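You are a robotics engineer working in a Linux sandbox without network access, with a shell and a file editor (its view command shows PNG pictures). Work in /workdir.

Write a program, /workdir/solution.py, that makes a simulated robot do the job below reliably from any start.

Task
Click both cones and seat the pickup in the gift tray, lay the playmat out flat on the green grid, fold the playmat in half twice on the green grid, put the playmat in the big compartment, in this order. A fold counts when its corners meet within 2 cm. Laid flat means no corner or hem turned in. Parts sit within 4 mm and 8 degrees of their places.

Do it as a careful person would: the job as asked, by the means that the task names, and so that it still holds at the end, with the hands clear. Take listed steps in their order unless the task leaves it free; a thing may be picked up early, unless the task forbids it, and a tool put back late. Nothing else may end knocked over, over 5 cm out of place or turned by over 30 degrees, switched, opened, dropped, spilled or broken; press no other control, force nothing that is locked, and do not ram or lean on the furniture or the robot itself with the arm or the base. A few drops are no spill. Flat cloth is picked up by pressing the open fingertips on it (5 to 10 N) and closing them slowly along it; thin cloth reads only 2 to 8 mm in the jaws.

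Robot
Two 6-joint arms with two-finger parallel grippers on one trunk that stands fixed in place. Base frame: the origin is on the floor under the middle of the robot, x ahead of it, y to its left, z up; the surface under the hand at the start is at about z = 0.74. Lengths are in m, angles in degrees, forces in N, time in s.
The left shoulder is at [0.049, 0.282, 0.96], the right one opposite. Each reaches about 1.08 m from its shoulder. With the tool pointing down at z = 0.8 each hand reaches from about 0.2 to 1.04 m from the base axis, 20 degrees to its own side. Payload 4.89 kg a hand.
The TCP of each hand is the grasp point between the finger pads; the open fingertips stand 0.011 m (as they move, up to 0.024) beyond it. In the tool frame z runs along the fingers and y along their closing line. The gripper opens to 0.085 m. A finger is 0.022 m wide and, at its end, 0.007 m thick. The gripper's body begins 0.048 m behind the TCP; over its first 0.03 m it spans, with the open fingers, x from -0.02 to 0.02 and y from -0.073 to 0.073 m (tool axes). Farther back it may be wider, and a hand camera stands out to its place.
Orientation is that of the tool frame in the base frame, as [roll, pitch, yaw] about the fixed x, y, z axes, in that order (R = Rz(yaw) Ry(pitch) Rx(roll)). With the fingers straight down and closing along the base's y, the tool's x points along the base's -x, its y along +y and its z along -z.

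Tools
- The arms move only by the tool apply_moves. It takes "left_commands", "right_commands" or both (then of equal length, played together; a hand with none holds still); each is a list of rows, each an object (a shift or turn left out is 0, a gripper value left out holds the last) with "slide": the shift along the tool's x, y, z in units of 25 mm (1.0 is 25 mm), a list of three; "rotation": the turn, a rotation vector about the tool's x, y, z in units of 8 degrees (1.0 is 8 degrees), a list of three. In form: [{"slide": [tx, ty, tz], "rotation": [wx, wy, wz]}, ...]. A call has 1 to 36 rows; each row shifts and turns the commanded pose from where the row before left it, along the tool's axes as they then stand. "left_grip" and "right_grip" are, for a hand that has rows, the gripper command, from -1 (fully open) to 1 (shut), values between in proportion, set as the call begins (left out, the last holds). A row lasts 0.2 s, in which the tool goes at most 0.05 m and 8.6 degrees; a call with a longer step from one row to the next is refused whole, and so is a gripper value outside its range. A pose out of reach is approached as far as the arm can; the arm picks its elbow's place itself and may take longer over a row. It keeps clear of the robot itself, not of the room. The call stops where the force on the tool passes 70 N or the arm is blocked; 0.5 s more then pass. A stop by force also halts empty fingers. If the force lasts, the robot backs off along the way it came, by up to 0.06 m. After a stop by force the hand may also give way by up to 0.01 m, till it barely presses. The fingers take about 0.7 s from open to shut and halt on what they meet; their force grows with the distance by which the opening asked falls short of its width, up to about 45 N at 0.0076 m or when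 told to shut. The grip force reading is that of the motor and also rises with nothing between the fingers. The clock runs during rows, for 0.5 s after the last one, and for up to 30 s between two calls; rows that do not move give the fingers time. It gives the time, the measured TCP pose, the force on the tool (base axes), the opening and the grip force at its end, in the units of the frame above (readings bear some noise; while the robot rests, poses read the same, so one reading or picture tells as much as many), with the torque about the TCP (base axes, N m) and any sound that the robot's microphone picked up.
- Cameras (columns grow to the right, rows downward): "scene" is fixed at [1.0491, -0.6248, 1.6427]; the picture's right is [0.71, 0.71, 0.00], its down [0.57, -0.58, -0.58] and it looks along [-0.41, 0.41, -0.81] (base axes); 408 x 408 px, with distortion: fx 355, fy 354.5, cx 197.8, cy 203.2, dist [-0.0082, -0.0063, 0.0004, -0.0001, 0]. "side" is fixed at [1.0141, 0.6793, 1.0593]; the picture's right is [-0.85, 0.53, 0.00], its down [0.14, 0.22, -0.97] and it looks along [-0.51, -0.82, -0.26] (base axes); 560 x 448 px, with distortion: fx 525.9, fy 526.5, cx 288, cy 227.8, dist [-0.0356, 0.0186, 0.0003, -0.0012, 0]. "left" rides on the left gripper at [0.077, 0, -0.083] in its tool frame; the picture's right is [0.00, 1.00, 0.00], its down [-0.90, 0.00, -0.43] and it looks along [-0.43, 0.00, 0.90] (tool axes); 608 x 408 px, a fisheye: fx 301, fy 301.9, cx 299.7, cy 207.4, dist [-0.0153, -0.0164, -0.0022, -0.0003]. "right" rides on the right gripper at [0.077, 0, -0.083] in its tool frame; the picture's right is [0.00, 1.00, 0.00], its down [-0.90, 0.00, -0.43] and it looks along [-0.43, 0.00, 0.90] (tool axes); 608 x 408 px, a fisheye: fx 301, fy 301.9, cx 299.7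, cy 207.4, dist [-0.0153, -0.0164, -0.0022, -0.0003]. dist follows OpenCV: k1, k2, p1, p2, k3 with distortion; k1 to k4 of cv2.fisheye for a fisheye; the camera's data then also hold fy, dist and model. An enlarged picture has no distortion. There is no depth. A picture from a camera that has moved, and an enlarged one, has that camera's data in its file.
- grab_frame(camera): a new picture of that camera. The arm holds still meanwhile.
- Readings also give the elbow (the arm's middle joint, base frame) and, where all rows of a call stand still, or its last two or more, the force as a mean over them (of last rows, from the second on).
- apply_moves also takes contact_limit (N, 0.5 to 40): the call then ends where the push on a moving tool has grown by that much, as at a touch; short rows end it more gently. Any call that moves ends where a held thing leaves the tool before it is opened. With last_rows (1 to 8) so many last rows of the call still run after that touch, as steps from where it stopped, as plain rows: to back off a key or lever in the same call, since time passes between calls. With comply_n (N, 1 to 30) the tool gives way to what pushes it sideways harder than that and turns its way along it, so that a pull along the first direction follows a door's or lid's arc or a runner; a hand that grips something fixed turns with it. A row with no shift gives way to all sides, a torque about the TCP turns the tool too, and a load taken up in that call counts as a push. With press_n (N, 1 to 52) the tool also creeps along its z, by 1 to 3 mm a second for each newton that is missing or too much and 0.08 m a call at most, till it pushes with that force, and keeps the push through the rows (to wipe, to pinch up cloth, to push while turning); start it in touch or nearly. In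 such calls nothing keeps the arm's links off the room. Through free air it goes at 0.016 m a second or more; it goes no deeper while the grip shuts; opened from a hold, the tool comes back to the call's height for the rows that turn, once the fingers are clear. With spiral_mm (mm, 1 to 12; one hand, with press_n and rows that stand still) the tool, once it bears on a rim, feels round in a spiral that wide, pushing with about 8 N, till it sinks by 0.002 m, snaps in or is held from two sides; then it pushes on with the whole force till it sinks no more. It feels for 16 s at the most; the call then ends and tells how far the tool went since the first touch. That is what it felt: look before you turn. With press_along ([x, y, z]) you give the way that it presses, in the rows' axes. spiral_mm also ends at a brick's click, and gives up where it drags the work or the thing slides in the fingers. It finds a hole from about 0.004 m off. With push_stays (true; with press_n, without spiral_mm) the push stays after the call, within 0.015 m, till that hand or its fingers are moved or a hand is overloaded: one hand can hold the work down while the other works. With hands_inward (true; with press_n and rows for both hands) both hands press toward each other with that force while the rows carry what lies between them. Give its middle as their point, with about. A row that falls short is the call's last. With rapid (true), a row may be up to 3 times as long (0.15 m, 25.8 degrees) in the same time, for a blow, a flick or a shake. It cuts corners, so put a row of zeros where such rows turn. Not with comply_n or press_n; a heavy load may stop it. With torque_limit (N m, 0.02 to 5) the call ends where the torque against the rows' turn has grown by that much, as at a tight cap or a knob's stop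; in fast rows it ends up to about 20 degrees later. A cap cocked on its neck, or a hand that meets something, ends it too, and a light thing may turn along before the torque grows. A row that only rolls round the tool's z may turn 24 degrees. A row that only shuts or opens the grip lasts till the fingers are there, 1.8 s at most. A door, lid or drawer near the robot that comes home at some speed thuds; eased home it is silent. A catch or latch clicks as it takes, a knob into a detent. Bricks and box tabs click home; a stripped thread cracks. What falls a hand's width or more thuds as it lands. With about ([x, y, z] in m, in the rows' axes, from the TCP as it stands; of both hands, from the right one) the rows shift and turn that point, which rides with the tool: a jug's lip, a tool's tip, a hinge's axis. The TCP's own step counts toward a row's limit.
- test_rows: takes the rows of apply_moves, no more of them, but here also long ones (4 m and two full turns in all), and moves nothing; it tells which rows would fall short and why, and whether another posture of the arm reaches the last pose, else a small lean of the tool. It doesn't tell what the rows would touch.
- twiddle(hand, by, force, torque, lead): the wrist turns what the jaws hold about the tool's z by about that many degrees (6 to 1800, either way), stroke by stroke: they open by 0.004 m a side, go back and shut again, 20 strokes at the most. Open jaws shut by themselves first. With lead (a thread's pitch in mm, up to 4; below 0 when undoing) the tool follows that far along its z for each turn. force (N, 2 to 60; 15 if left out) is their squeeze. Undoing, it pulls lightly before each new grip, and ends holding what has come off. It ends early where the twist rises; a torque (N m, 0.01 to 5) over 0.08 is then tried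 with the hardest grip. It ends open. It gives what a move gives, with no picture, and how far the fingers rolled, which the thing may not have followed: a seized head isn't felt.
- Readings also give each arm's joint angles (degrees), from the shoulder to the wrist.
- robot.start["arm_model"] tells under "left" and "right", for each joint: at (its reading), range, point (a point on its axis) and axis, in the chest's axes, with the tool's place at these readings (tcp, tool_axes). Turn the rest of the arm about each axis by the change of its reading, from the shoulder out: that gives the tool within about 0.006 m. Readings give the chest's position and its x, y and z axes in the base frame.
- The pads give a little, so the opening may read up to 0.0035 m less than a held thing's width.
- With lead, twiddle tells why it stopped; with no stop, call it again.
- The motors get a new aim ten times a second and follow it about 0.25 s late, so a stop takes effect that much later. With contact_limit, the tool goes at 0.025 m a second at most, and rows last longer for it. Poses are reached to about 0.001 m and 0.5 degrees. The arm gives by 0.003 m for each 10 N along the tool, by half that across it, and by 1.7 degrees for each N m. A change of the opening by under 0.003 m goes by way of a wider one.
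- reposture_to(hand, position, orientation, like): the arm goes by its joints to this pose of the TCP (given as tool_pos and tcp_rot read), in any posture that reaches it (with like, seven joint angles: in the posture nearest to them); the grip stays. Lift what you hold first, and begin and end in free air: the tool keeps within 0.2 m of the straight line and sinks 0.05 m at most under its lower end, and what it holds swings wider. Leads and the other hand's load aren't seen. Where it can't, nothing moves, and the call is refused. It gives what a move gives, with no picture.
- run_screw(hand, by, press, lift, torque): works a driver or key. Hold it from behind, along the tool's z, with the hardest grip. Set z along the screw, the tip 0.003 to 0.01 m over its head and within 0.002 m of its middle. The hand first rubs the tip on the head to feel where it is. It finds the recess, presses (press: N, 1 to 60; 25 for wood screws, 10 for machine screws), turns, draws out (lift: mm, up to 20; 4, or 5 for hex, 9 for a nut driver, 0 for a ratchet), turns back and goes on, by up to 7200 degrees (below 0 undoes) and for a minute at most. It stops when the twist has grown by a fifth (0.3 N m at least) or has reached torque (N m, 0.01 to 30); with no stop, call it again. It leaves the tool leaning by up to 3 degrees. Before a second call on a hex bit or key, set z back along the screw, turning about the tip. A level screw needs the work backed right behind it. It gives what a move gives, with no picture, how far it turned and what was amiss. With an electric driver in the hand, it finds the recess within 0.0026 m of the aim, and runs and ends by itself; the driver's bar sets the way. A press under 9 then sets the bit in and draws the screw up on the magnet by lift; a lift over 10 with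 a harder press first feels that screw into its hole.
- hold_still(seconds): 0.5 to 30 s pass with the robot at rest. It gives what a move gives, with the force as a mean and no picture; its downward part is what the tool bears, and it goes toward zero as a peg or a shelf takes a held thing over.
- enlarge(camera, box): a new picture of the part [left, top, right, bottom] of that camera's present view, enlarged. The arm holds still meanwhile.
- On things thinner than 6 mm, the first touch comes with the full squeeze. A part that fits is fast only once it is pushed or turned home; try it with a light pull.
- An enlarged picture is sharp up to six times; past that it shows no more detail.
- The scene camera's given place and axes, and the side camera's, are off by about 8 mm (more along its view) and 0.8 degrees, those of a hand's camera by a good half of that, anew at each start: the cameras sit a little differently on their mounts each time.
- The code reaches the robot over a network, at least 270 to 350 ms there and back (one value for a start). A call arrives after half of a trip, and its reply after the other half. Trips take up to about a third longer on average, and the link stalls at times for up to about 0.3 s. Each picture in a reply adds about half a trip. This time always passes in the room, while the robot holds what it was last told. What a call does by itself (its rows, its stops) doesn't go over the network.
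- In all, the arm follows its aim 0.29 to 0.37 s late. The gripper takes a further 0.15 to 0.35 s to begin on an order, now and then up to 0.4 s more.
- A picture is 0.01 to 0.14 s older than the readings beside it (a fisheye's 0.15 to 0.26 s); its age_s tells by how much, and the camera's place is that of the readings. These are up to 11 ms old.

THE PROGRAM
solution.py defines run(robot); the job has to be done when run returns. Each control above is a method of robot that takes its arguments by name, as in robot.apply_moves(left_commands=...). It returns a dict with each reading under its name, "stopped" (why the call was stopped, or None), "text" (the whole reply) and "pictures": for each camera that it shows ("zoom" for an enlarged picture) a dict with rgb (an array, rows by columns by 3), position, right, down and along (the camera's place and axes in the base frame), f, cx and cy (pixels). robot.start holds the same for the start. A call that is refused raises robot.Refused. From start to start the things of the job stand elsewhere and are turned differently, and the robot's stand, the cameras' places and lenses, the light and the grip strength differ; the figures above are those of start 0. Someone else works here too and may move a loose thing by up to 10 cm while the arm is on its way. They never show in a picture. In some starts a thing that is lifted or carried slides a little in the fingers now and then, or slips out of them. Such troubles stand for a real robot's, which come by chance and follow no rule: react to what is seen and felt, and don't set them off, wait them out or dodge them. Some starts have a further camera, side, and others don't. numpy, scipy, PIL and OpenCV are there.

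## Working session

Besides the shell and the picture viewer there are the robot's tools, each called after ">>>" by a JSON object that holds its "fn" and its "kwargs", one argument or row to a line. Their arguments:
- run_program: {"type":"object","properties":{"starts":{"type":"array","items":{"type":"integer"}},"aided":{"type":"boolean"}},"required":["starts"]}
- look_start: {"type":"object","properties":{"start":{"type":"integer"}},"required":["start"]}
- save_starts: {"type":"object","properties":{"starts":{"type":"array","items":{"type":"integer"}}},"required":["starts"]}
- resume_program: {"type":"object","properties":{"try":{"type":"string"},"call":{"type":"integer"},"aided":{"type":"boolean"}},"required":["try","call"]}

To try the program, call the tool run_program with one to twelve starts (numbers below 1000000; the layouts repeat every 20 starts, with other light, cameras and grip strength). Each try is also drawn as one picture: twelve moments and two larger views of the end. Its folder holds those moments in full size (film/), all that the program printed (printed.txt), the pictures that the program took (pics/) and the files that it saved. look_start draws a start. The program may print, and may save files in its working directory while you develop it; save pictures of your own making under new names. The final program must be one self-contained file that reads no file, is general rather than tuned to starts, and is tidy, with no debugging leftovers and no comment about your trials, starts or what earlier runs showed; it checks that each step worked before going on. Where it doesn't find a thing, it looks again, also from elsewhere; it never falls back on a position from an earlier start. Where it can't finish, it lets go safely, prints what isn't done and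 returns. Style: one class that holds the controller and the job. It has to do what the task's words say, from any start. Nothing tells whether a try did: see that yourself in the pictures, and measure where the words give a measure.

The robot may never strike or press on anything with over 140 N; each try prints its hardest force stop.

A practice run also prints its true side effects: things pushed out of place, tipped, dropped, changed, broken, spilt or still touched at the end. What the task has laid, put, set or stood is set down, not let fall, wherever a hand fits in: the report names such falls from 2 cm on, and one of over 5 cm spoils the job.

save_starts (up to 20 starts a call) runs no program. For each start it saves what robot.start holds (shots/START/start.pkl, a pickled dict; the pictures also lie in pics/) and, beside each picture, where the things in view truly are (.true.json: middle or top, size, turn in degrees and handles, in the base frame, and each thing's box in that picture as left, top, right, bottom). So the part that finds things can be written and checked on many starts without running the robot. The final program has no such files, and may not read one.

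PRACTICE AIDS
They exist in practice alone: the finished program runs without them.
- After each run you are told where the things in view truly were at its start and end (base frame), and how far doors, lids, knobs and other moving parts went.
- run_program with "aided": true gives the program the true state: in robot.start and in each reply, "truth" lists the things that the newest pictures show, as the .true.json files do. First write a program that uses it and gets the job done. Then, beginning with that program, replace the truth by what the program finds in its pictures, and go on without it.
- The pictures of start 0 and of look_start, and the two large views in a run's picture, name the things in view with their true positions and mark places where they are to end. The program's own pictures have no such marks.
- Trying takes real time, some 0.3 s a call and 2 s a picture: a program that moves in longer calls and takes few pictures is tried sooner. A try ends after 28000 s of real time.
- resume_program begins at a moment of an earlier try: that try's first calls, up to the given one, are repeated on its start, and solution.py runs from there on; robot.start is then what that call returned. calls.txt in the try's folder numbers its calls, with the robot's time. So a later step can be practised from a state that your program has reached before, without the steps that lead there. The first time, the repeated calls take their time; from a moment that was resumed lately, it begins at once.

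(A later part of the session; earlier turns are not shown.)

```bash
cd /workdir; ls runs/033_start{0,1,5,11}/x_* | tr '\n' ' ' | sed 's#runs/033_##g'; cat > dev/crop.py <<'E'
import sys,cv2,numpy as np
out,cols,size=sys.argv[1],int(sys.argv[2]),int(sys.argv[3])
tiles=[]
for f in sys.argv[4:]:
    im=cv2.imread(f)
    if im is None: im=np.zeros((size,size,3),np.uint8)
    elif im.shape[:2]!=(608,608):
        m=(im[...,2]>250)&(im[...,1]<5)&(im[...,0]<5)
        if m.any():
            v,u=np.nonzero(m); cv,cu=(v.min()+v.max())//2,(u.min()+u.max())//2; r=max(np.ptp(v),np.ptp(u))//2+18
            im=cv2.copyMakeBorder(im,r,r,r,r,0)[cv:cv+2*r,cu:cu+2*r]
    im=cv2.resize(im,(size,size),interpolation=cv2.INTER_AREA if im.shape[0]>size else cv2.INTER_CUBIC)
    cv2.putText(im,f.split('start')[-1].replace('/x_',' ')[:-4],(2,11),0,0.4,(255,0,255))
    tiles.append(im)
while len(tiles)%cols: tiles.append(tiles[0]*0)
cv2.imwrite(out,np.vstack([np.hstack(tiles[i:i+cols]) for i in range(0,len(tiles),cols)]))
E
f=""; for s in 0 1 5 11; do f="$f $(ls runs/033_start$s/x_*scan.png | tail -1) $(ls runs/033_start$s/x_*fold1.png) $(ls runs/033_start$s/x_*fold2.png) $(ls runs/033_start$s/x_99*)"; done; python3 dev/crop.py /tmp/m.png 4 330 $f
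```

```text
start0/x_01_scan.png start0/x_02_landed.png start0/x_03_opened.png start0/x_04_scan.png start0/x_05_line.png start0/x_06_hang.png start0/x_07_laid.png start0/x_08_fold1.png start0/x_09_line.png start0/x_10_hang.png start0/x_11_laid.png start0/x_12_fold2.png start0/x_13_carried.png start0/x_99_end.png start1/x_01_scan.png start1/x_02_landed.png start1/x_03_opened.png start1/x_04_scan.png start1/x_05_line.png start1/x_06_hang.png start1/x_07_laid.png start1/x_08_fold1.png start1/x_09_line.png start1/x_10_hang.png start1/x_11_laid.png start1/x_12_fold2.png start1/x_13_carried.png start1/x_99_end.png start11/x_01_scan.png start11/x_02_landed.png start11/x_03_opened.png start11/x_04_scan.png start11/x_05_line.png start11/x_06_hang.png start11/x_07_laid.png start11/x_08_fold1.png start11/x_09_line.png start11/x_10_hang.png start11/x_11_laid.png start11/x_12_fold2.png start11/x_13_carried.png start11/x_99_end.png start5/x_01_scan.png start5/x_02_landed.png start5/x_03_opened.png start5/x_04_scan.png start5/x_05_landed.png start5/x_06_opened.png start5/x_07_scan.png start5/x_08_line.png start5/x_09_hang.png start5/x_10_laid.png start5/x_11_fold1.png start5/x_12_line.png start5/x_13_hang.png start5/x_14_laid.png start5/x_15_fold2.png start5/x_16_carried.png start5/x_99_end.png 
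```

View /tmp/m.png

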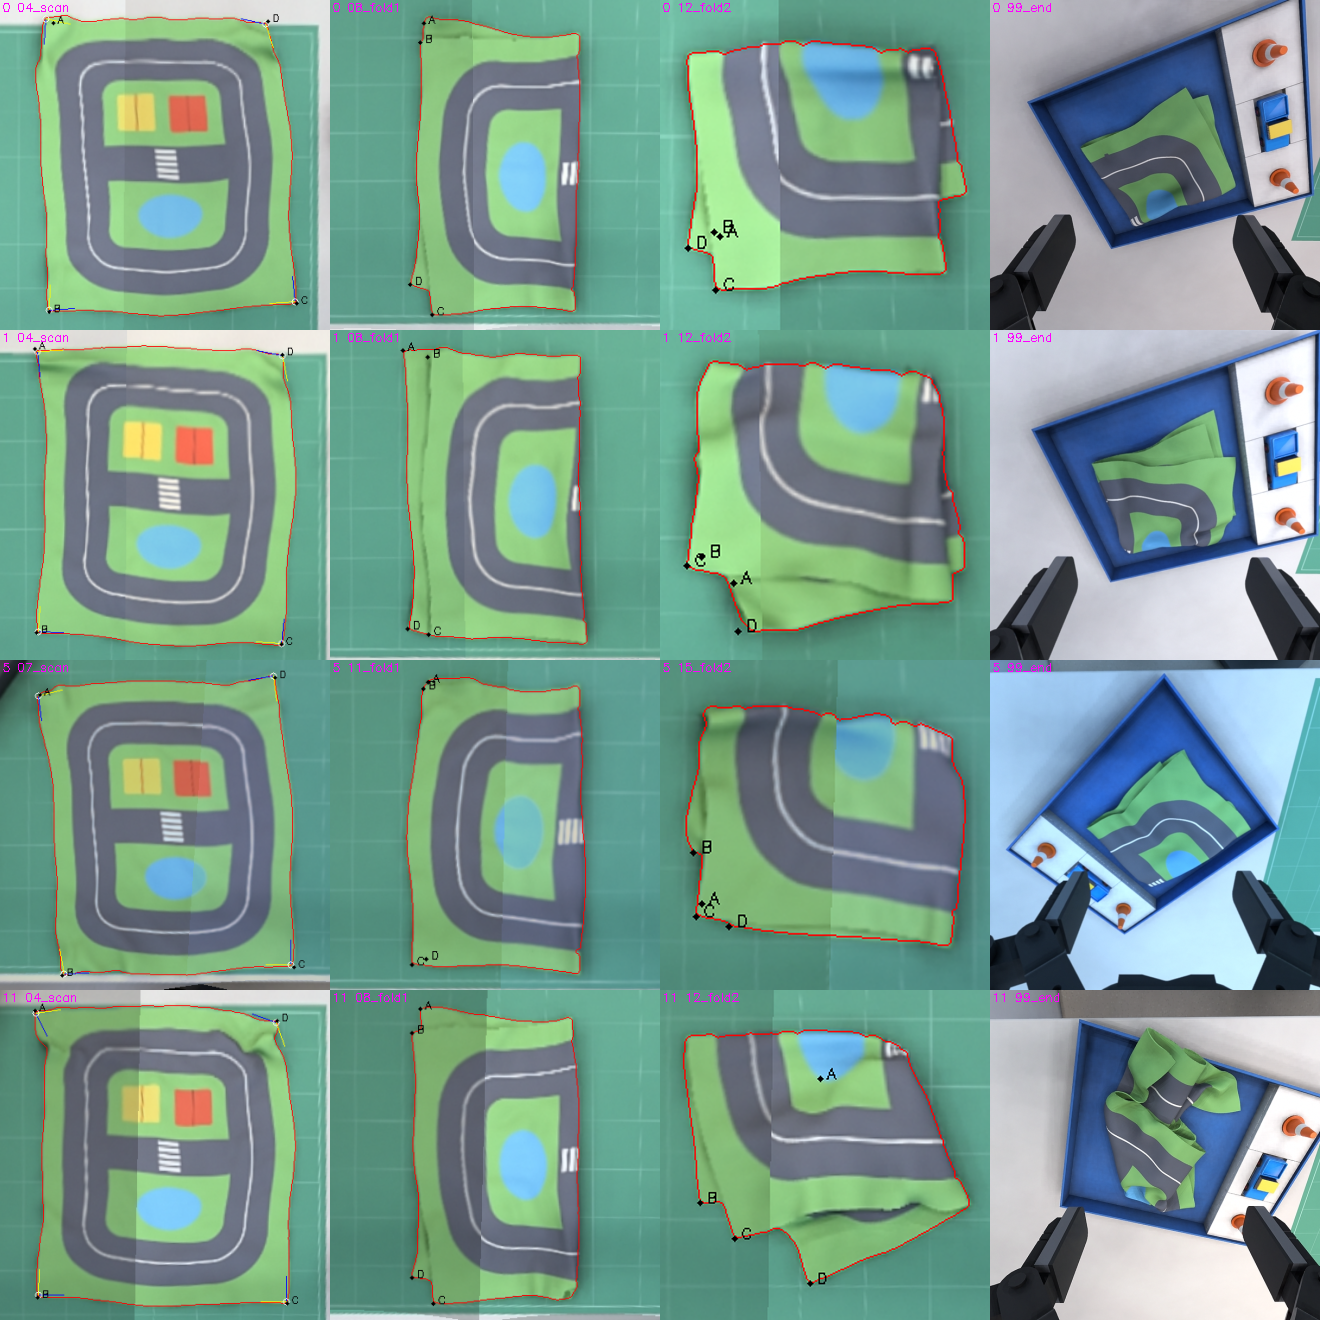

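```bash
cd /workdir; python3 dev/crop.py /tmp/m.png 4 330 runs/033_start5/x_0[1-4]* runs/033_start10/x_0[1247]* runs/033_start11/x_0[123]* runs/033_start0/x_02*; grep -h -B2 -A4 SLIP runs/033*/log.txt | cut -c1-130; grep -h -B1 -A2 "fallen" runs/033*/log.txt | cut -c1-130
```

```text
131.1 grasp right [0.5308, 0.3217, 0.7754, -39.3, 0.1267, 0.1548] F [-0.1, 0.0, 2.3] w 0.0288 gf 22.8 []
133.0 held [-0.0008  0.0009  0.0354] [(array([ 0.0002, -0.0007,  0.0354]), np.float64(0.00035)), (array([-0.0007, -0.0006,  0.0363
138.8 SLIP stopped in row 21 (right hand): the held thing left the tool; the commanded pose is now the measured one
145.3 spot pickup [ 0.55  -0.254] 0.0016
153.0 see pickup [ 0.549  -0.2529  0.7412] 95.7 0.00017 0.74
157.9 see pickup [ 0.5491 -0.2535  0.7403] 95.9 0.00019 0.74
165.0 grasp right [0.5485, -0.2529, 0.7751, 95.7, 0.0099, -0.0995] F [0.0, 0.3, 2.7] w 0.0286 gf 22.1 []
--
97.6 grasp left [0.4961, 0.2727, 0.7755, -15.2, -0.0, 0.0] F [-0.2, -0.4, 4.1] w 0.0287 gf 40.1 []
99.5 held [-0.0002 -0.0002  0.0355] [(array([0.0003, 0.001 , 0.0355]), np.float64(0.00055)), (array([-0.001 ,  0.0008,  0.0366]), 
105.2 SLIP stopped in row 21 (left hand): the held thing left the tool; the commanded pose is now the measured one
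112.6 spot pickup [0.602 0.018] 0.0017
120.4 see pickup [0.6026 0.0188 0.7393] 50.7 0.00014 0.74
120.4 see pickup [ 0.6294 -0.0445  0.74  ] 0.0 1.0 0.74
120.4 fallen pickup [ 0.6349 -0.0344  0.74  ] 98.1 1.0 [True, False, False, False, False]
--
105.2 grasp right [0.5413, -0.0157, 0.775, -29.4001, -0.1362, -0.038] F [-0.7, 0.3, 3.4] w 0.0289 gf 39.6 []
107.1 held [-0.0005 -0.0008  0.035 ] [(array([0.0006, 0.0002, 0.035 ]), np.float64(0.00039)), (array([-0.0008,  0.0002,  0.0362]),
110.0 SLIP stopped in row 8 (right hand): the held thing left the tool; the commanded pose is now the measured one
116.0 spot pickup [ 0.545 -0.019] 0.0015
124.0 see pickup [ 0.5447 -0.019   0.7407] 150.4 0.00016 0.74
132.1 grasp right [0.5457, -0.0182, 0.7755, -29.4, -0.0491, -0.0871] F [0.1, -0.4, 2.7] w 0.0288 gf 39.5 []
133.9 held [ 0.0003 -0.001   0.0355] [(array([0.0007, 0.0002, 0.0355]), np.float64(0.00034)), (array([-0.0002,  0.0001,  0.0364]),
120.4 see pickup [ 0.6294 -0.0445  0.74  ] 0.0 1.0 0.74
120.4 fallen pickup [ 0.6349 -0.0344  0.74  ] 98.1 1.0 [True, False, False, False, False]
124.5 see pickup [0.6019 0.0189 0.7387] 50.6 0.00018 0.74
132.2 grasp right [0.6, 0.0172, 0.7756, 50.7, 0.0774, -0.0633] F [-0.1, 0.0, -0.3] w 0.0289 gf 39.7 []
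--
93.0 see pickup [0.4726 0.2044 0.74  ] 0.0 1.0 0.74
93.0 fallen pickup [0.47   0.2053 0.74  ] -6.1 0.00099 [False, False, True, False, False]
101.5 grasp right [0.4706, 0.2062, 0.7617, -6.1999, -0.0886, 0.1102] F [0.4, -0.4, -0.7] w 0.0653 gf 40.5 []
115.1 see pickup [0.7362 0.072  0.7401] 29.7 0.00014 0.74
```

View /tmp/m.png

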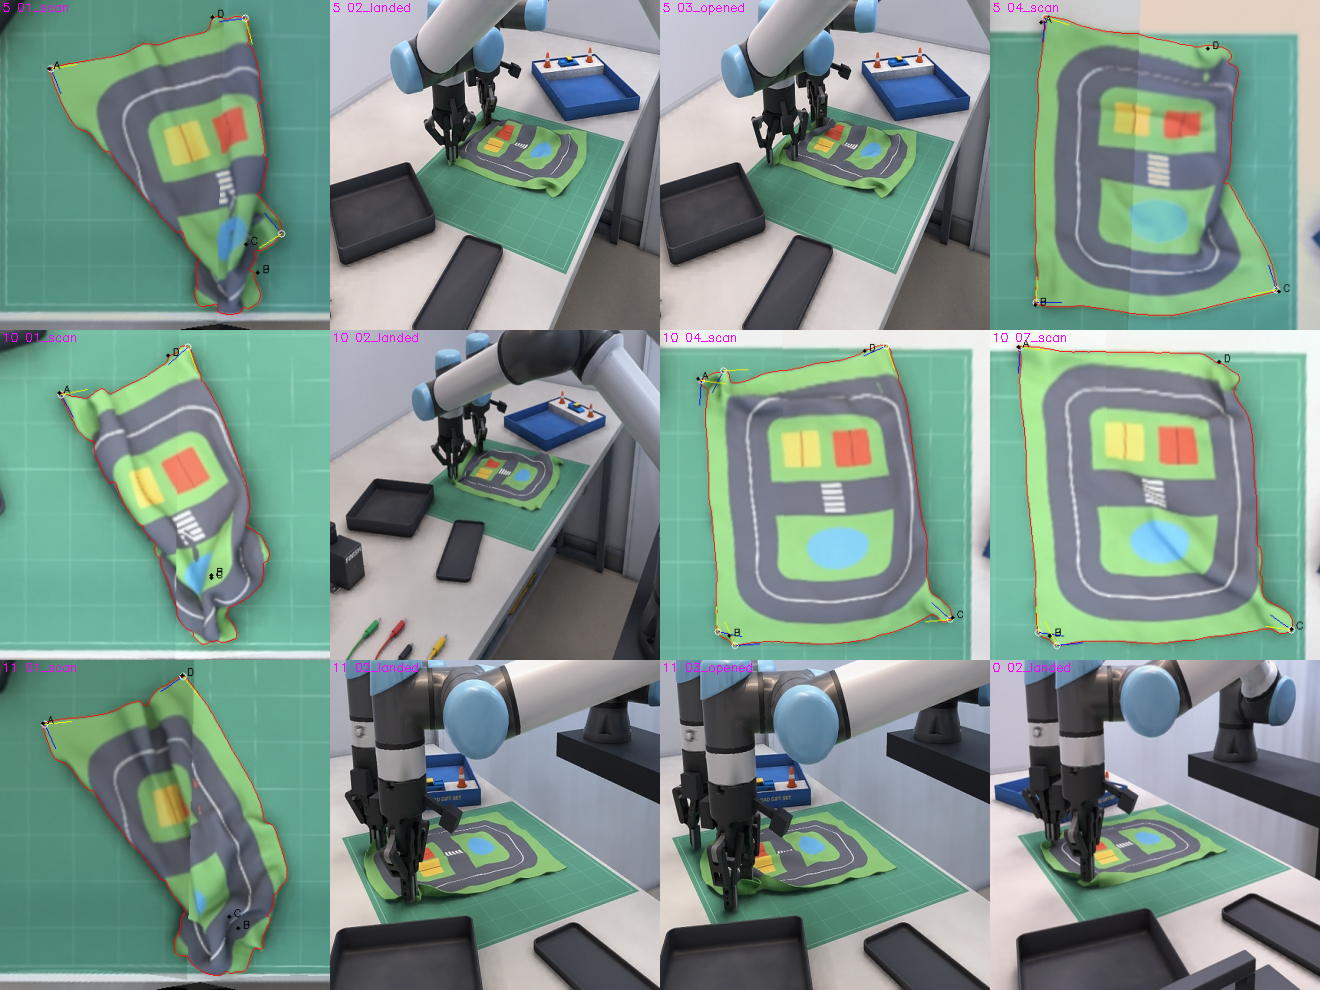

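```bash
cd /workdir && wc -l src/* dev/*.py && cat src/a_head.py src/b_motion.py
```

```text
   317 src/a_head.py
   240 src/b_motion.py
   199 src/c_survey.py
   366 src/d_parts.py
    93 src/e_matview.py
   303 src/f_mat.py
   121 dev/base.py
    16 dev/crop.py
    17 dev/draw.py
    18 dev/e1.py
    20 dev/e10.py
    18 dev/e11.py
    19 dev/e12.py
    17 dev/e13.py
    22 dev/e14.py
     9 dev/e15.py
    19 dev/e16.py
     5 dev/e17.py
    18 dev/e18.py
    24 dev/e19.py
    20 dev/e2.py
    29 dev/e20.py
    26 dev/e21.py
    41 dev/e22.py
    19 dev/e23.py
    19 dev/e24.py
    14 dev/e25.py
    23 dev/e26.py
    34 dev/e27.py
    16 dev/e3.py
     5 dev/e4.py
    19 dev/e5.py
    14 dev/e6.py
    20 dev/e7.py
    15 dev/e8.py
    10 dev/e9.py
    38 dev/geo.py
    25 dev/mkstate.py
    12 dev/mont.py
    12 dev/off.py
    10 dev/states.py
    12 dev/summ.py
    13 dev/summ2.py
     7 dev/t1.py
    12 dev/t10.py
    13 dev/t11.py
     6 dev/t12.py
    20 dev/t13.py
    15 dev/t14.py
    17 dev/t15.py
    12 dev/t16.py
    17 dev/t17.py
    54 dev/t2.py
    31 dev/t3.py
    17 dev/t4.py
    10 dev/t5.py
    14 dev/t6.py
    17 dev/t7.py
    14 dev/t8.py
    18 dev/t9.py
   159 dev/tail.py
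  2760 total
"""Packs the road gift set: cones and pickup into the gift tray, then the playmat, laid flat and folded twice.

Hand poses are vectors [x, y, z, yaw, tilt_x, tilt_y]: fingers down, turned by yaw about the vertical and then
tilted by the rotation vector (tilt_x, tilt_y, 0).  At yaw 0 the jaws close along y and the camera looks ahead.
"""
import itertools
import math

import cv2
import numpy as np
from scipy import ndimage
from scipy.optimize import least_squares
from scipy.spatial.transform import Rotation

HANDS = ('left', 'right')
SIDE = {'left': 1, 'right': -1}
TABLE = 0.74
TRAVEL = TABLE + 0.14
OPEN = 0.085

GRID = np.array([0.42, 0.46])
GRID_CELLS = (8, 9)
TRAY = np.array([0.24, 0.31])
TRAY_RIM = 0.035
TRAY_WALL = 0.003
INSERT_TOP = TABLE + 0.030
INSERT_Y = -0.1135
INSERT_DEPTH = 0.077
PEG_X = 0.0778
PEG_HEIGHT = 0.011
POCKET = np.array([0.070, 0.036])
POCKET_DEPTH = 0.008
COMPARTMENT_Y = 0.038
TRAY_FLOOR = 0.004

MAT = np.array([0.36, 0.30])
MAP_STEP = 0.001
CORNER_HOLD = 0.027
CORNER_OPENING = 0.04
SHUT_TIP = 0.024

# Hue range (degrees), least saturation and least value of each colour.
COLOURS = {
    'orange': (9, 36, 0.42, 0.22),
    'shaded orange': (2, 36, 0.33, 0.06),
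    'yellow': (38, 75, 0.28, 0.28),
    'lime': (75, 132, 0.17, 0.15),
    'road': (190, 275, 0.07, 0.18),
    'teal': (138, 180, 0.20, 0.18),
    'blue': (195, 235, 0.42, 0.15),
    'bluish': (200, 232, 0.20, 0.30),
}


def ring(radius, z, count=48):
    a = np.linspace(0, 2 * math.pi, count, endpoint=False)
    return np.stack([radius * np.cos(a), radius * np.sin(a), np.full(count, z)], 1)


def block(xs, ys, zs):
    return np.array(list(itertools.product(xs, ys, zs)), float)


# Points whose convex hull is the outline of a thing, in its own frame (origin under its middle).
CONE = np.vstack([ring(0.0129, 0.0005), ring(0.0129, 0.003), ring(0.0035, 0.039)])
CONE_TAPER = 0.31
ROOF = block((-0.0054, 0.0106), (-0.0121, 0.0121), (0.0268,))
PICKUP = np.vstack([block((-0.0321, 0.0321), (-0.0137, 0.0137), (0.006, 0.013)),
                    block((-0.0319, -0.008), (-0.0129, 0.0129), (0.0215,)), ROOF])
SHAPE = {'cone': CONE, 'pickup': PICKUP}
TRAY_BOX = block((-TRAY[0] / 2, TRAY[0] / 2), (-TRAY[1] / 2, TRAY[1] / 2), (0.0, TRAY_RIM))


def toppled(points, turn, tip):
    """A model turned about the vertical, tipped toward its +x and laid on the ground with its middle over the origin."""
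    points = Rotation.from_euler('zy', [turn, tip], degrees=True).apply(points)
    return points - [*(points.min(0) + points.max(0))[:2] / 2, points[:, 2].min()]


FALLEN = {'cone': [toppled(CONE, 0, 104.6)],
          'pickup': [toppled(PICKUP, *way) for way in ((90, 90), (-90, 90), (90, 180), (0, 90), (180, 90))]}


def heading(degrees):
    return np.array([math.cos(math.radians(degrees)), math.sin(math.radians(degrees))])


def bearing(vector):
    return math.degrees(math.atan2(vector[1], vector[0]))


def turned(points, degrees):
    c, s = heading(degrees)
    return np.asarray(points, float) @ np.array([[c, s], [-s, c]])


def wrap(degrees, period=360):
    return (degrees + period / 2) % period - period / 2


def norm(vector):
    return np.linalg.norm(vector, axis=-1)


def cross(a, b):
    return a[..., 0] * b[..., 1] - a[..., 1] * b[..., 0]


def rectangle(frame, size):
    """Corners, counter-clockwise, of a rectangle whose middle and turn are frame = (x, y, yaw)."""
    return frame[:2] + turned(np.array([[-1, -1], [1, -1], [1, 1], [-1, 1]]) * np.asarray(size) / 2, frame[2])


def outside(frame, size, points):
    """How far points lie outside such a rectangle (below 0 inside it)."""
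    d = np.abs(turned(np.asarray(points)[..., :2] - frame[:2], -frame[2])) - np.asarray(size) / 2
    return norm(np.maximum(d, 0)) + np.minimum(d.max(-1), 0)


def spin(yaw):
    return Rotation.from_euler('z', yaw, degrees=True)


def pose(xy, z, yaw=0.0, tilt=(0.0, 0.0)):
    return np.array([xy[0], xy[1], z, yaw, tilt[0], tilt[1]], float)


def attitude(p):
    return Rotation.from_rotvec([p[4], p[5], 0], degrees=True) * Rotation.from_euler('yz', [180, p[3]], degrees=True)


def pose_of(position, turn):
    fingers = turn.apply([0, 0, 1])
    axis = np.cross([0, 0, -1], fingers)
    tilt = axis / max(norm(axis), 1e-9) * math.degrees(math.atan2(norm(axis), -fingers[2]))
    upright = Rotation.from_rotvec(-tilt, degrees=True) * turn
    return np.array([*position, bearing(upright.apply([-1, 0, 0])), *tilt[:2]])


def leaning(p, way, degrees):
    """An upright pose leant about its shut fingertips, so that the fingers point toward a compass direction."""
    x, y = heading(way)
    leant = p + [0, 0, 0, 0, degrees * y, -degrees * x]
    leant[:3] += attitude(p).apply([0, 0, SHUT_TIP]) - attitude(leant).apply([0, 0, SHUT_TIP])
    return leant


def tip_length(width):
    """How far the fingertips stand beyond the TCP at this opening."""
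    return SHUT_TIP - 0.013 * (max(width - 0.01, 0) / 0.075) ** 2


def gripper_blocks(width):
    """Convex pieces, in the tool frame, that cover the gripper at this opening."""
    tip, half = tip_length(width), width / 2
    pieces = [block((-0.02, 0.02), (-0.03, 0.03), (-0.048, -0.06))]
    for side in (-1, 1):
        pad = np.vstack([block((-0.0115, 0.0115), (half - 0.0005, half + 0.009), (tip + 0.0005,)),
                         block((-0.0115, 0.0115), (half - 0.0005, half + 0.016), (tip - 0.02, tip - 0.04))])
        links = np.vstack([block((-0.018, 0.018), (half, half + 0.02), (tip - 0.036,)),
                           block((-0.012, 0.012), (half + 0.034,), (tip - 0.04,)),
                           block((-0.018, 0.018), (0.008, 0.045), (-0.06,))])
        pieces += [pad * [1, side, 1], links * [1, side, 1]]
    return pieces


def gripper_balls(p):
    """Middles and radii of balls that cover the gripper, its camera and the wrist at this pose."""
    balls = np.array([(0, 0.02, 0.01, 0.012), (0, -0.02, 0.01, 0.012), (0, 0.038, -0.035, 0.024), (0, -0.038, -0.035, 0.024),
                      (0.08, 0, -0.09, 0.028), (-0.046, 0, -0.115, 0.022),
                      *[(0, 0, -back, 0.043) for back in (0.07, 0.11, 0.15, 0.19, 0.24, 0.27)]])
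    return p[:3] + attitude(p).apply(balls[:, :3]), balls[:, 3]


def project(pic, points):
    x, y, z = np.moveaxis((np.asarray(points, float) - pic['position']) @ pic['axes'], -1, 0)
    if pic['dist'] is None:
        scale = 1 / np.maximum(z, 1e-6)
    else:
        r = np.hypot(x, y) + 1e-12
        angle = np.arctan2(r, z)
        scale = np.where(angle < 1.03, angle * np.polyval([*pic['dist'][::-1], 1], angle ** 2), 1e3) / r
    return np.stack([x, y], -1) * scale[..., None] * pic['focus'] + pic['centre']


def on_plane(pic, pixels, z=TABLE):
    """Where the rays of these pixels meet the level plane at height z."""
    xy = (np.asarray(pixels, float) - pic['centre']) / pic['focus']
    if pic['dist'] is not None:
        bent = angle = norm(xy) + 1e-12
        for _ in range(6):
            angle = bent / np.polyval([*pic['dist'][::-1], 1], angle ** 2)
        xy = xy * (np.tan(np.minimum(angle, 1.5)) / bent)[..., None]
    rays = np.concatenate([xy, np.ones_like(xy[..., :1])], -1) @ pic['axes'].T
    return pic['position'][:2] + rays[..., :2] * ((z - pic['position'][2]) / np.minimum(rays[..., 2], -1e-3))[..., None]


def at_height(xy, z):
    xy = np.asarray(xy, float)
    return np.concatenate([xy[..., :2], np.full(xy.shape[:-1] + (1,), z)], -1)


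def lattice(frame, size, step):
    """Table points that cover a rectangle, as an array [along its x, along its y, 2]."""
    u, v = (np.arange(-round(s / step / 2), round(s / step / 2) + 1) * step for s in size)
    return frame[:2] + turned(np.stack(np.meshgrid(u, v, indexing='ij'), -1), frame[2])


def sample(pic, image, points):
    uv = project(pic, points).astype(np.float32)
    return cv2.remap(image.astype(np.float32), uv[..., 0], uv[..., 1], cv2.INTER_LINEAR)


def colour(pic, name):
    low, high, saturation, value = COLOURS[name]
    h, s, v = np.moveaxis(pic['hsv'], -1, 0)
    return (h > low) & (h < high) & (s > saturation) & (v > value)


def disc(radius):
    return cv2.getStructuringElement(cv2.MORPH_ELLIPSE, (2 * int(radius) + 1,) * 2)


def grown(mask, radius):
    return cv2.dilate(mask.astype(np.uint8), disc(radius)) > 0


def shrunk(mask, radius):
    return cv2.erode(mask.astype(np.uint8), disc(radius)) > 0


def cleaned(mask, radius):
    return grown(shrunk(mask, radius), radius)


def patches(mask, gap, least):
    """The parts of a mask that lie over gap pixels apart and have at least so many pixels, largest first."""
    labels, count = ndimage.label(grown(mask, gap / 2))
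    sizes = np.bincount(labels[mask], minlength=count + 1)
    return [mask & (labels == k) for k in np.argsort(-sizes) if k and sizes[k] >= least]


def outline(mask):
    contours, _ = cv2.findContours(mask.astype(np.uint8), cv2.RETR_EXTERNAL, cv2.CHAIN_APPROX_NONE)
    return np.vstack([c[:, 0] for c in contours]).astype(float)


def read(chart, name, points):
    """A chart's mask at these table points."""
    index = np.clip(np.round((points - chart['points'][0, 0]) / MAP_STEP).astype(int), 0, np.array(chart[name].shape) - 1)
    return chart[name][index[..., 0], index[..., 1]]


def rim_of(chart, mask):
    """The outline of a patch of a chart, counter-clockwise, as table points one map step apart."""
    rim = chart['points'][0, 0] + outline(mask)[:, ::-1] * MAP_STEP
    if cross(rim, np.roll(rim, -1, 0)).sum() < 0:
        rim = rim[::-1]
    rim = ndimage.gaussian_filter1d(rim, 1.5, axis=0, mode='wrap')
    run = np.append(0, np.cumsum(norm(np.diff(rim, axis=0))))
    return np.stack([np.interp(np.arange(0, run[-1], MAP_STEP), run, values) for values in rim.T], 1)


def silhouette(pic, points):
    mask = np.zeros(pic['rgb'].shape[:2], np.uint8)
    pixels = project(pic, points)
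    pixels = pixels[np.abs(pixels).max(1) < 2e4]
    if len(pixels) > 2:
        cv2.fillConvexPoly(mask, cv2.convexHull(pixels.round().astype(np.int32)), 1)
    return mask > 0


def fit_outline(pic, shapes, place, turn, free, noise=0.0004):
    """Shifts and turns a model till its convex outlines match those of the masks in shapes = [(mask, points)].

    free lists the degrees of freedom: 0 to 2 shift along, 3 to 5 turn about, the model's own axes.
    Gives the place, the turn and the mean misfit in metres.
    """
    eye, level = pic['position'], place[2]
    ways = ring(1, 0, 72)[:, :2].T
    seen, clear = [], []
    for mask, _ in shapes:
        pixels = outline(mask)
        extents = on_plane(pic, pixels, level) @ ways
        u, v = pixels[extents.argmax(0)].astype(int).T
        seen.append(extents.max(0))
        clear.append(~pic['hidden'][v, u])
    clear = np.concatenate(clear)

    def moved(values):
        step = np.zeros(6)
        step[list(free)] = values
        return place + turn.apply(step[:3]), turn * Rotation.from_rotvec(step[3:] * 20)

    def misfit(values):
        p, r = moved(values)
        rays = [r.apply(points) + p - eye for _, points in shapes]
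        excess = np.concatenate([((eye[:2] + ray[:, :2] * ((level - eye[2]) / ray[:, 2:])) @ ways).max(0) - extent
                                 for ray, extent in zip(rays, seen)]) / noise
        return np.append(np.where(clear, excess, np.minimum(excess, 0)), values * 30)

    values = np.zeros(len(free))
    for loss in ('soft_l1', 'cauchy'):
        values = least_squares(misfit, values, loss=loss, x_scale=0.001, max_nfev=40).x
    errors = np.minimum(np.abs(misfit(values)[:len(clear)]), 15) * noise
    return *moved(values), errors.sum() / clear.sum() if clear.mean() > 0.3 else 1.0


def yaw_of(turn):
    return bearing(turn.apply([1, 0, 0]))


def require(condition, problem):
    if not condition:
        raise RuntimeError(problem)


class GiftSetPacker:
    """The controller of both arms and their cameras, and the job that they do."""

    def __init__(self, robot):
        self.robot = robot
        self.reading = robot.start
        self.mount = {hand: np.zeros(6) for hand in HANDS}
        self.gain = {hand: np.ones(3) for hand in HANDS}
        self.camera = {}
        chest = np.array(robot.start['chest position'])
        self.base = {hand: chest + robot.start['arm_model'][hand]['point'][0] for hand in HANDS}
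        self.aim = {hand: self.measured(hand) for hand in HANDS}
        self.slipped = False
        self.grid = None
        self.tray = None
        self.loose = {}
        self.seated = []
        self.room = None

    # ------------------------------------------------------------------ arms

    def measured(self, hand):
        turn = Rotation.from_euler('xyz', self.reading[hand + '_tcp_rot'], degrees=True)
        now = pose_of(self.reading[hand + '_tool_pos'], turn)
        now[3] = self.easiest_yaw(hand, now) + wrap(now[3] - self.easiest_yaw(hand, now))
        return now

    def width(self, hand):
        return self.reading[hand + '_gripper_width']

    def wrist(self, hand, p):
        """Where the wrist's middle joint is at this pose, and the level direction of the arm's plane."""
        fingers = attitude(p).apply([0, 0, 1])
        flange = p[:3] - 0.242 * fingers
        span = flange - self.base[hand]
        ahead = np.append(heading(bearing(span) + SIDE[hand] * math.degrees(math.asin(min(0.134 / norm(span[:2]), 1)))), 0)
        link = np.cross(fingers, [-ahead[1], ahead[0], 0])
        return flange - 0.1 * link / norm(link), ahead

    def slack(self, hand, p):
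        """How much farther the arm could stretch at this pose (below 0: out of reach)."""
        joint, ahead = self.wrist(hand, p)
        span = joint - self.base[hand]
        return 0.812 - math.hypot(span @ ahead, span[2])

    def easiest_yaw(self, hand, p):
        return bearing(p[:2] - self.base[hand][:2]) + 10 * SIDE[hand]

    def can_turn(self, hand, p):
        return abs(p[3] - self.easiest_yaw(hand, p)) < 160

    def eased(self, hand, p):
        """The pose with the fingers leaning, about their tips, away from the arm's base as far as the reach needs."""
        for lean in range(0, 41, 2):
            eased = leaning(p, bearing(p[:2] - self.base[hand][:2]), lean)
            if self.slack(hand, eased) > 0.012:
                break
        return eased

    def within_reach(self, hand, p):
        """The pose drawn toward the arm's base as far as the reach needs."""
        p = p.copy()
        while self.slack(hand, p) < 0.01:
            p[:2] += 0.02 * (self.base[hand][:2] - p[:2])
        return p

    def clearance(self, poses):
        """The gap between the two hands and wrists at these poses (hand -> pose)."""
        balls = []
        for hand, p in poses.items():
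            middles, radii = gripper_balls(p)
            joint, ahead = self.wrist(hand, p)
            outward = SIDE[hand] * np.array([-ahead[1], ahead[0], 0])
            links = [(joint + middles[-2]) / 2, joint - 0.02 * outward, joint + 0.04 * outward, joint + 0.1 * outward]
            balls.append((np.vstack([middles, links]), np.append(radii, [0.043] * 4)))
        (a, r), (b, s) = balls
        return (norm(a[:, None] - b) - r[:, None] - s).min()

    def margin(self, steps):
        """The least room, in reach and between the hands, over a list of poses (hand -> pose); below 0 they can't be taken."""
        room = [self.slack(hand, p) if self.can_turn(hand, p) else -1 for step in steps for hand, p in step.items()]
        return min(room + [self.clearance(step) for step in steps if len(step) == 2])

    def send(self, paths, grips=None, **options):
        """Plays one call: paths holds for each hand the poses at which its rows end."""
        for hand, path in paths.items():
            rows = []
            for a, b in zip([self.aim[hand], *path], path):
                back = attitude(a).inv()
                rows.append({'slide': (back.apply(b[:3] - a[:3]) / 0.025).tolist(),
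                             'rotation': ((back * attitude(b)).as_rotvec(degrees=True) / 8).round(9).tolist()})
            options[hand + '_commands'] = rows
            if grips and hand in grips:
                options[hand + '_grip'] = float(np.clip(1 - 2 * grips[hand] / OPEN, -1, 1))
        self.reading = self.robot.apply_moves(**options)
        arrived = not self.reading['stopped']
        self.slipped = not arrived and 'left the tool' in self.reading['stopped']
        if self.slipped:
            self.log('SLIP', self.reading['stopped'])
            self.reading = dict(self.robot.hold_still(seconds=0.8), stopped=self.reading['stopped'])
        for hand, path in paths.items():
            now = self.measured(hand)
            lost = self.reading['stopped'] or 'press_n' in options or norm(now[:3] - path[-1][:3]) > 0.025
            self.aim[hand] = now if lost else path[-1]
            arrived = arrived and not lost
        return arrived

    def move(self, routes, speed=0.22, grips=None, settle=0, **options):
        """Takes the hands together through their waypoints (routes: hand -> poses); tells whether they got there."""
        paths = {hand: [] for hand in routes}
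        here = {hand: self.aim[hand] for hand in routes}
        for leg in zip(*routes.values()):
            goal = dict(zip(routes, leg))
            change = [goal[hand] - here[hand] for hand in routes]
            count = max(math.ceil(max(norm(d[:3]) / (0.2 * speed), (abs(d[3]) + norm(d[4:])) / 8.4, 1e-6)) for d in change)
            for hand in routes:
                paths[hand] += list(np.linspace(here[hand], goal[hand], count + 1)[1:])
            here = goal
        paths = {hand: path + path[-1:] * settle for hand, path in paths.items()}
        for first in range(0, len(next(iter(paths.values()))), 36):
            if not self.send({hand: path[first:first + 36] for hand, path in paths.items()}, grips, **options):
                return False
            grips = None
        if settle >= 2:
            self.aim.update({hand: self.measured(hand) for hand in routes})
        return True

    def follow(self, steps, **options):
        """Takes the hands through a list of poses (hand -> pose)."""
        return self.move({hand: [step[hand] for step in steps] for hand in steps[0]}, **options)

    def go(self, hand, *route, grip=None, **options):
        return self.move({hand: route}, grips=None if grip is None else {hand: grip}, **options)

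    def home_in(self, hand, goal):
        """A short, exact move: goes on till the measured place is within half a millimetre of the goal."""
        for _ in range(3):
            self.go(hand, goal, speed=0.06, settle=2)
            if norm(self.measured(hand)[:2] - goal[:2]) < 0.0005:
                break

    def heard(self, sound):
        return any(line.startswith('heard') and sound in line for line in self.reading['text'].splitlines())

    def raised(self, hand, by):
        return self.aim[hand] + [0, 0, by, 0, 0, 0]

    def rest(self, hands, rows=1, grip=None, **options):
        grips = None if grip is None else dict.fromkeys(hands, grip)
        return self.send({hand: [self.aim[hand]] * rows for hand in hands}, grips, **options)

    def route(self, hand, goal, height=TRAVEL):
        """Waypoints to a goal: up to a safe height, across and down."""
        up, over = self.aim[hand].copy(), goal.copy()
        up[2], over[2] = max(up[2], height), max(over[2], height)
        return [up, over, goal]

    def travel(self, goals, height=TRAVEL, **options):
        """Takes hands over all things to their goals (hand -> pose); a lone hand first has the other make way."""
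        if len(goals) == 1:
            self.make_way(*next(iter(goals.items())))
        for _ in range(3):
            if self.move({hand: self.route(hand, goal, height) for hand, goal in goals.items()}, **options) or self.slipped:
                return
        require(False, 'an arm could not get where it had to go')

    def parking(self, hand):
        return pose((0.42, 0.50 * SIDE[hand]), TABLE + 0.28)

    def make_way(self, hand, goal):
        other = 'left' if hand == 'right' else 'right'
        farthest = min(SIDE[hand] * goal[1], SIDE[hand] * self.aim[hand][1])
        if SIDE[hand] * self.aim[other][1] > farthest - 0.36:
            aside = self.parking(other)
            aside[1] = SIDE[other] * max(0.50, 0.38 - farthest)
            self.go(other, *self.route(other, aside))

    def feel_down(self, hand, depth, force=3.0, speed=0.02):
        """Lowers the hand by depth at the most; tells whether it touched something on the way."""
        self.go(hand, self.raised(hand, -depth), speed=speed, contact_limit=force)
        return bool(self.reading['stopped'])

    # --------------------------------------------------------------- cameras

    def mounted(self, pic, mount):
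        """The picture with its camera's place corrected by a shift and turn in the camera's own axes."""
        return dict(pic, position=pic['given_position'] + pic['given_axes'] @ mount[:3],
                    axes=pic['given_axes'] @ Rotation.from_rotvec(mount[3:]).as_matrix())

    def develop(self, hand, raw):
        rgb = np.clip(raw['rgb'] * (self.gain[hand] / 255), 0, 1).astype(np.float32)
        fisheye = raw.get('model') == 'fisheye'
        pic = {'hand': hand, 'rgb': rgb,
               'hsv': cv2.cvtColor(cv2.GaussianBlur(rgb, (0, 0), 0.7), cv2.COLOR_RGB2HSV),
               'given_position': np.array(raw['position'], float),
               'given_axes': Rotation.from_matrix(np.stack([raw['right'], raw['down'], raw['along']], 1)).as_matrix(),
               'focus': np.array([raw['f'], raw.get('fy', raw['f'])]), 'centre': np.array([raw['cx'], raw['cy']]),
               'dist': np.array(raw['dist']) if fisheye else None}
        pic = self.mounted(pic, self.mount[hand])
        pic['hidden'] = self.hidden(hand, pic)
        return pic

    def hidden(self, hand, pic):
        """The pixels in which the gripper, or the edge of the view, may hide something."""
        mask = np.ones(pic['rgb'].shape[:2], bool)
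        mask[2:-2, 2:-2] = False
        if pic['dist'] is not None:
            v, u = np.indices(mask.shape)
            mask[np.hypot(u - pic['centre'][0], v - pic['centre'][1]) > 0.96 * pic['focus'][0]] = True
        now = self.measured(hand)
        for piece in gripper_blocks(self.width(hand)):
            points = np.vstack([piece + (other - piece) * share for other in piece for share in (0, 0.25, 0.5)])
            mask |= silhouette(pic, now[:3] + attitude(now).apply(points))
        return grown(mask, 4)

    def look(self, hand):
        return self.develop(hand, self.robot.grab_frame(camera=hand)['pictures'][hand])

    def zoom(self, hand, point, radius):
        """An enlarged picture of what lies within radius of a point."""
        now, view = self.measured(hand), self.mounted(self.camera[hand], self.mount[hand])
        view.update(position=now[:3] + attitude(now).apply(view['position']), axes=attitude(now).as_matrix() @ view['axes'])
        half = float(np.clip(view['focus'][0] * radius / norm(point - view['position']), 40, 170))
        u, v = np.clip(project(view, point), half, view['size'] - half)
        reply = self.robot.enlarge(camera=hand, box=[int(u - half), int(v - half), int(u + half), int(v + half)])
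        return self.develop(hand, reply['pictures']['zoom'])

    def set_up_cameras(self):
        """Notes how each camera rides on its hand, and sets its colour gains so that the table top comes out grey."""
        table = at_height(lattice(np.array([0.75, 0, 0]), (0.5, 1.6), 0.005), TABLE)
        for hand in HANDS:
            pic = self.develop(hand, self.robot.start['pictures'][hand])
            rgb = sample(pic, pic['rgb'], table)[sample(pic, pic['hidden'], table) == 0]
            white = np.median(rgb[rgb.min(1) >= np.percentile(rgb.min(1), 75)], 0)
            self.gain[hand] = white.min() / white
            back = attitude(self.aim[hand]).inv()
            self.camera[hand] = {'given_position': back.apply(pic['given_position'] - self.aim[hand][:3]),
                                 'given_axes': back.as_matrix() @ pic['given_axes'], 'size': np.array(pic['rgb'].shape[1::-1]),
                                 **{key: pic[key] for key in ('focus', 'centre', 'dist')}}
        return [self.develop(hand, self.robot.start['pictures'][hand]) for hand in HANDS]
```

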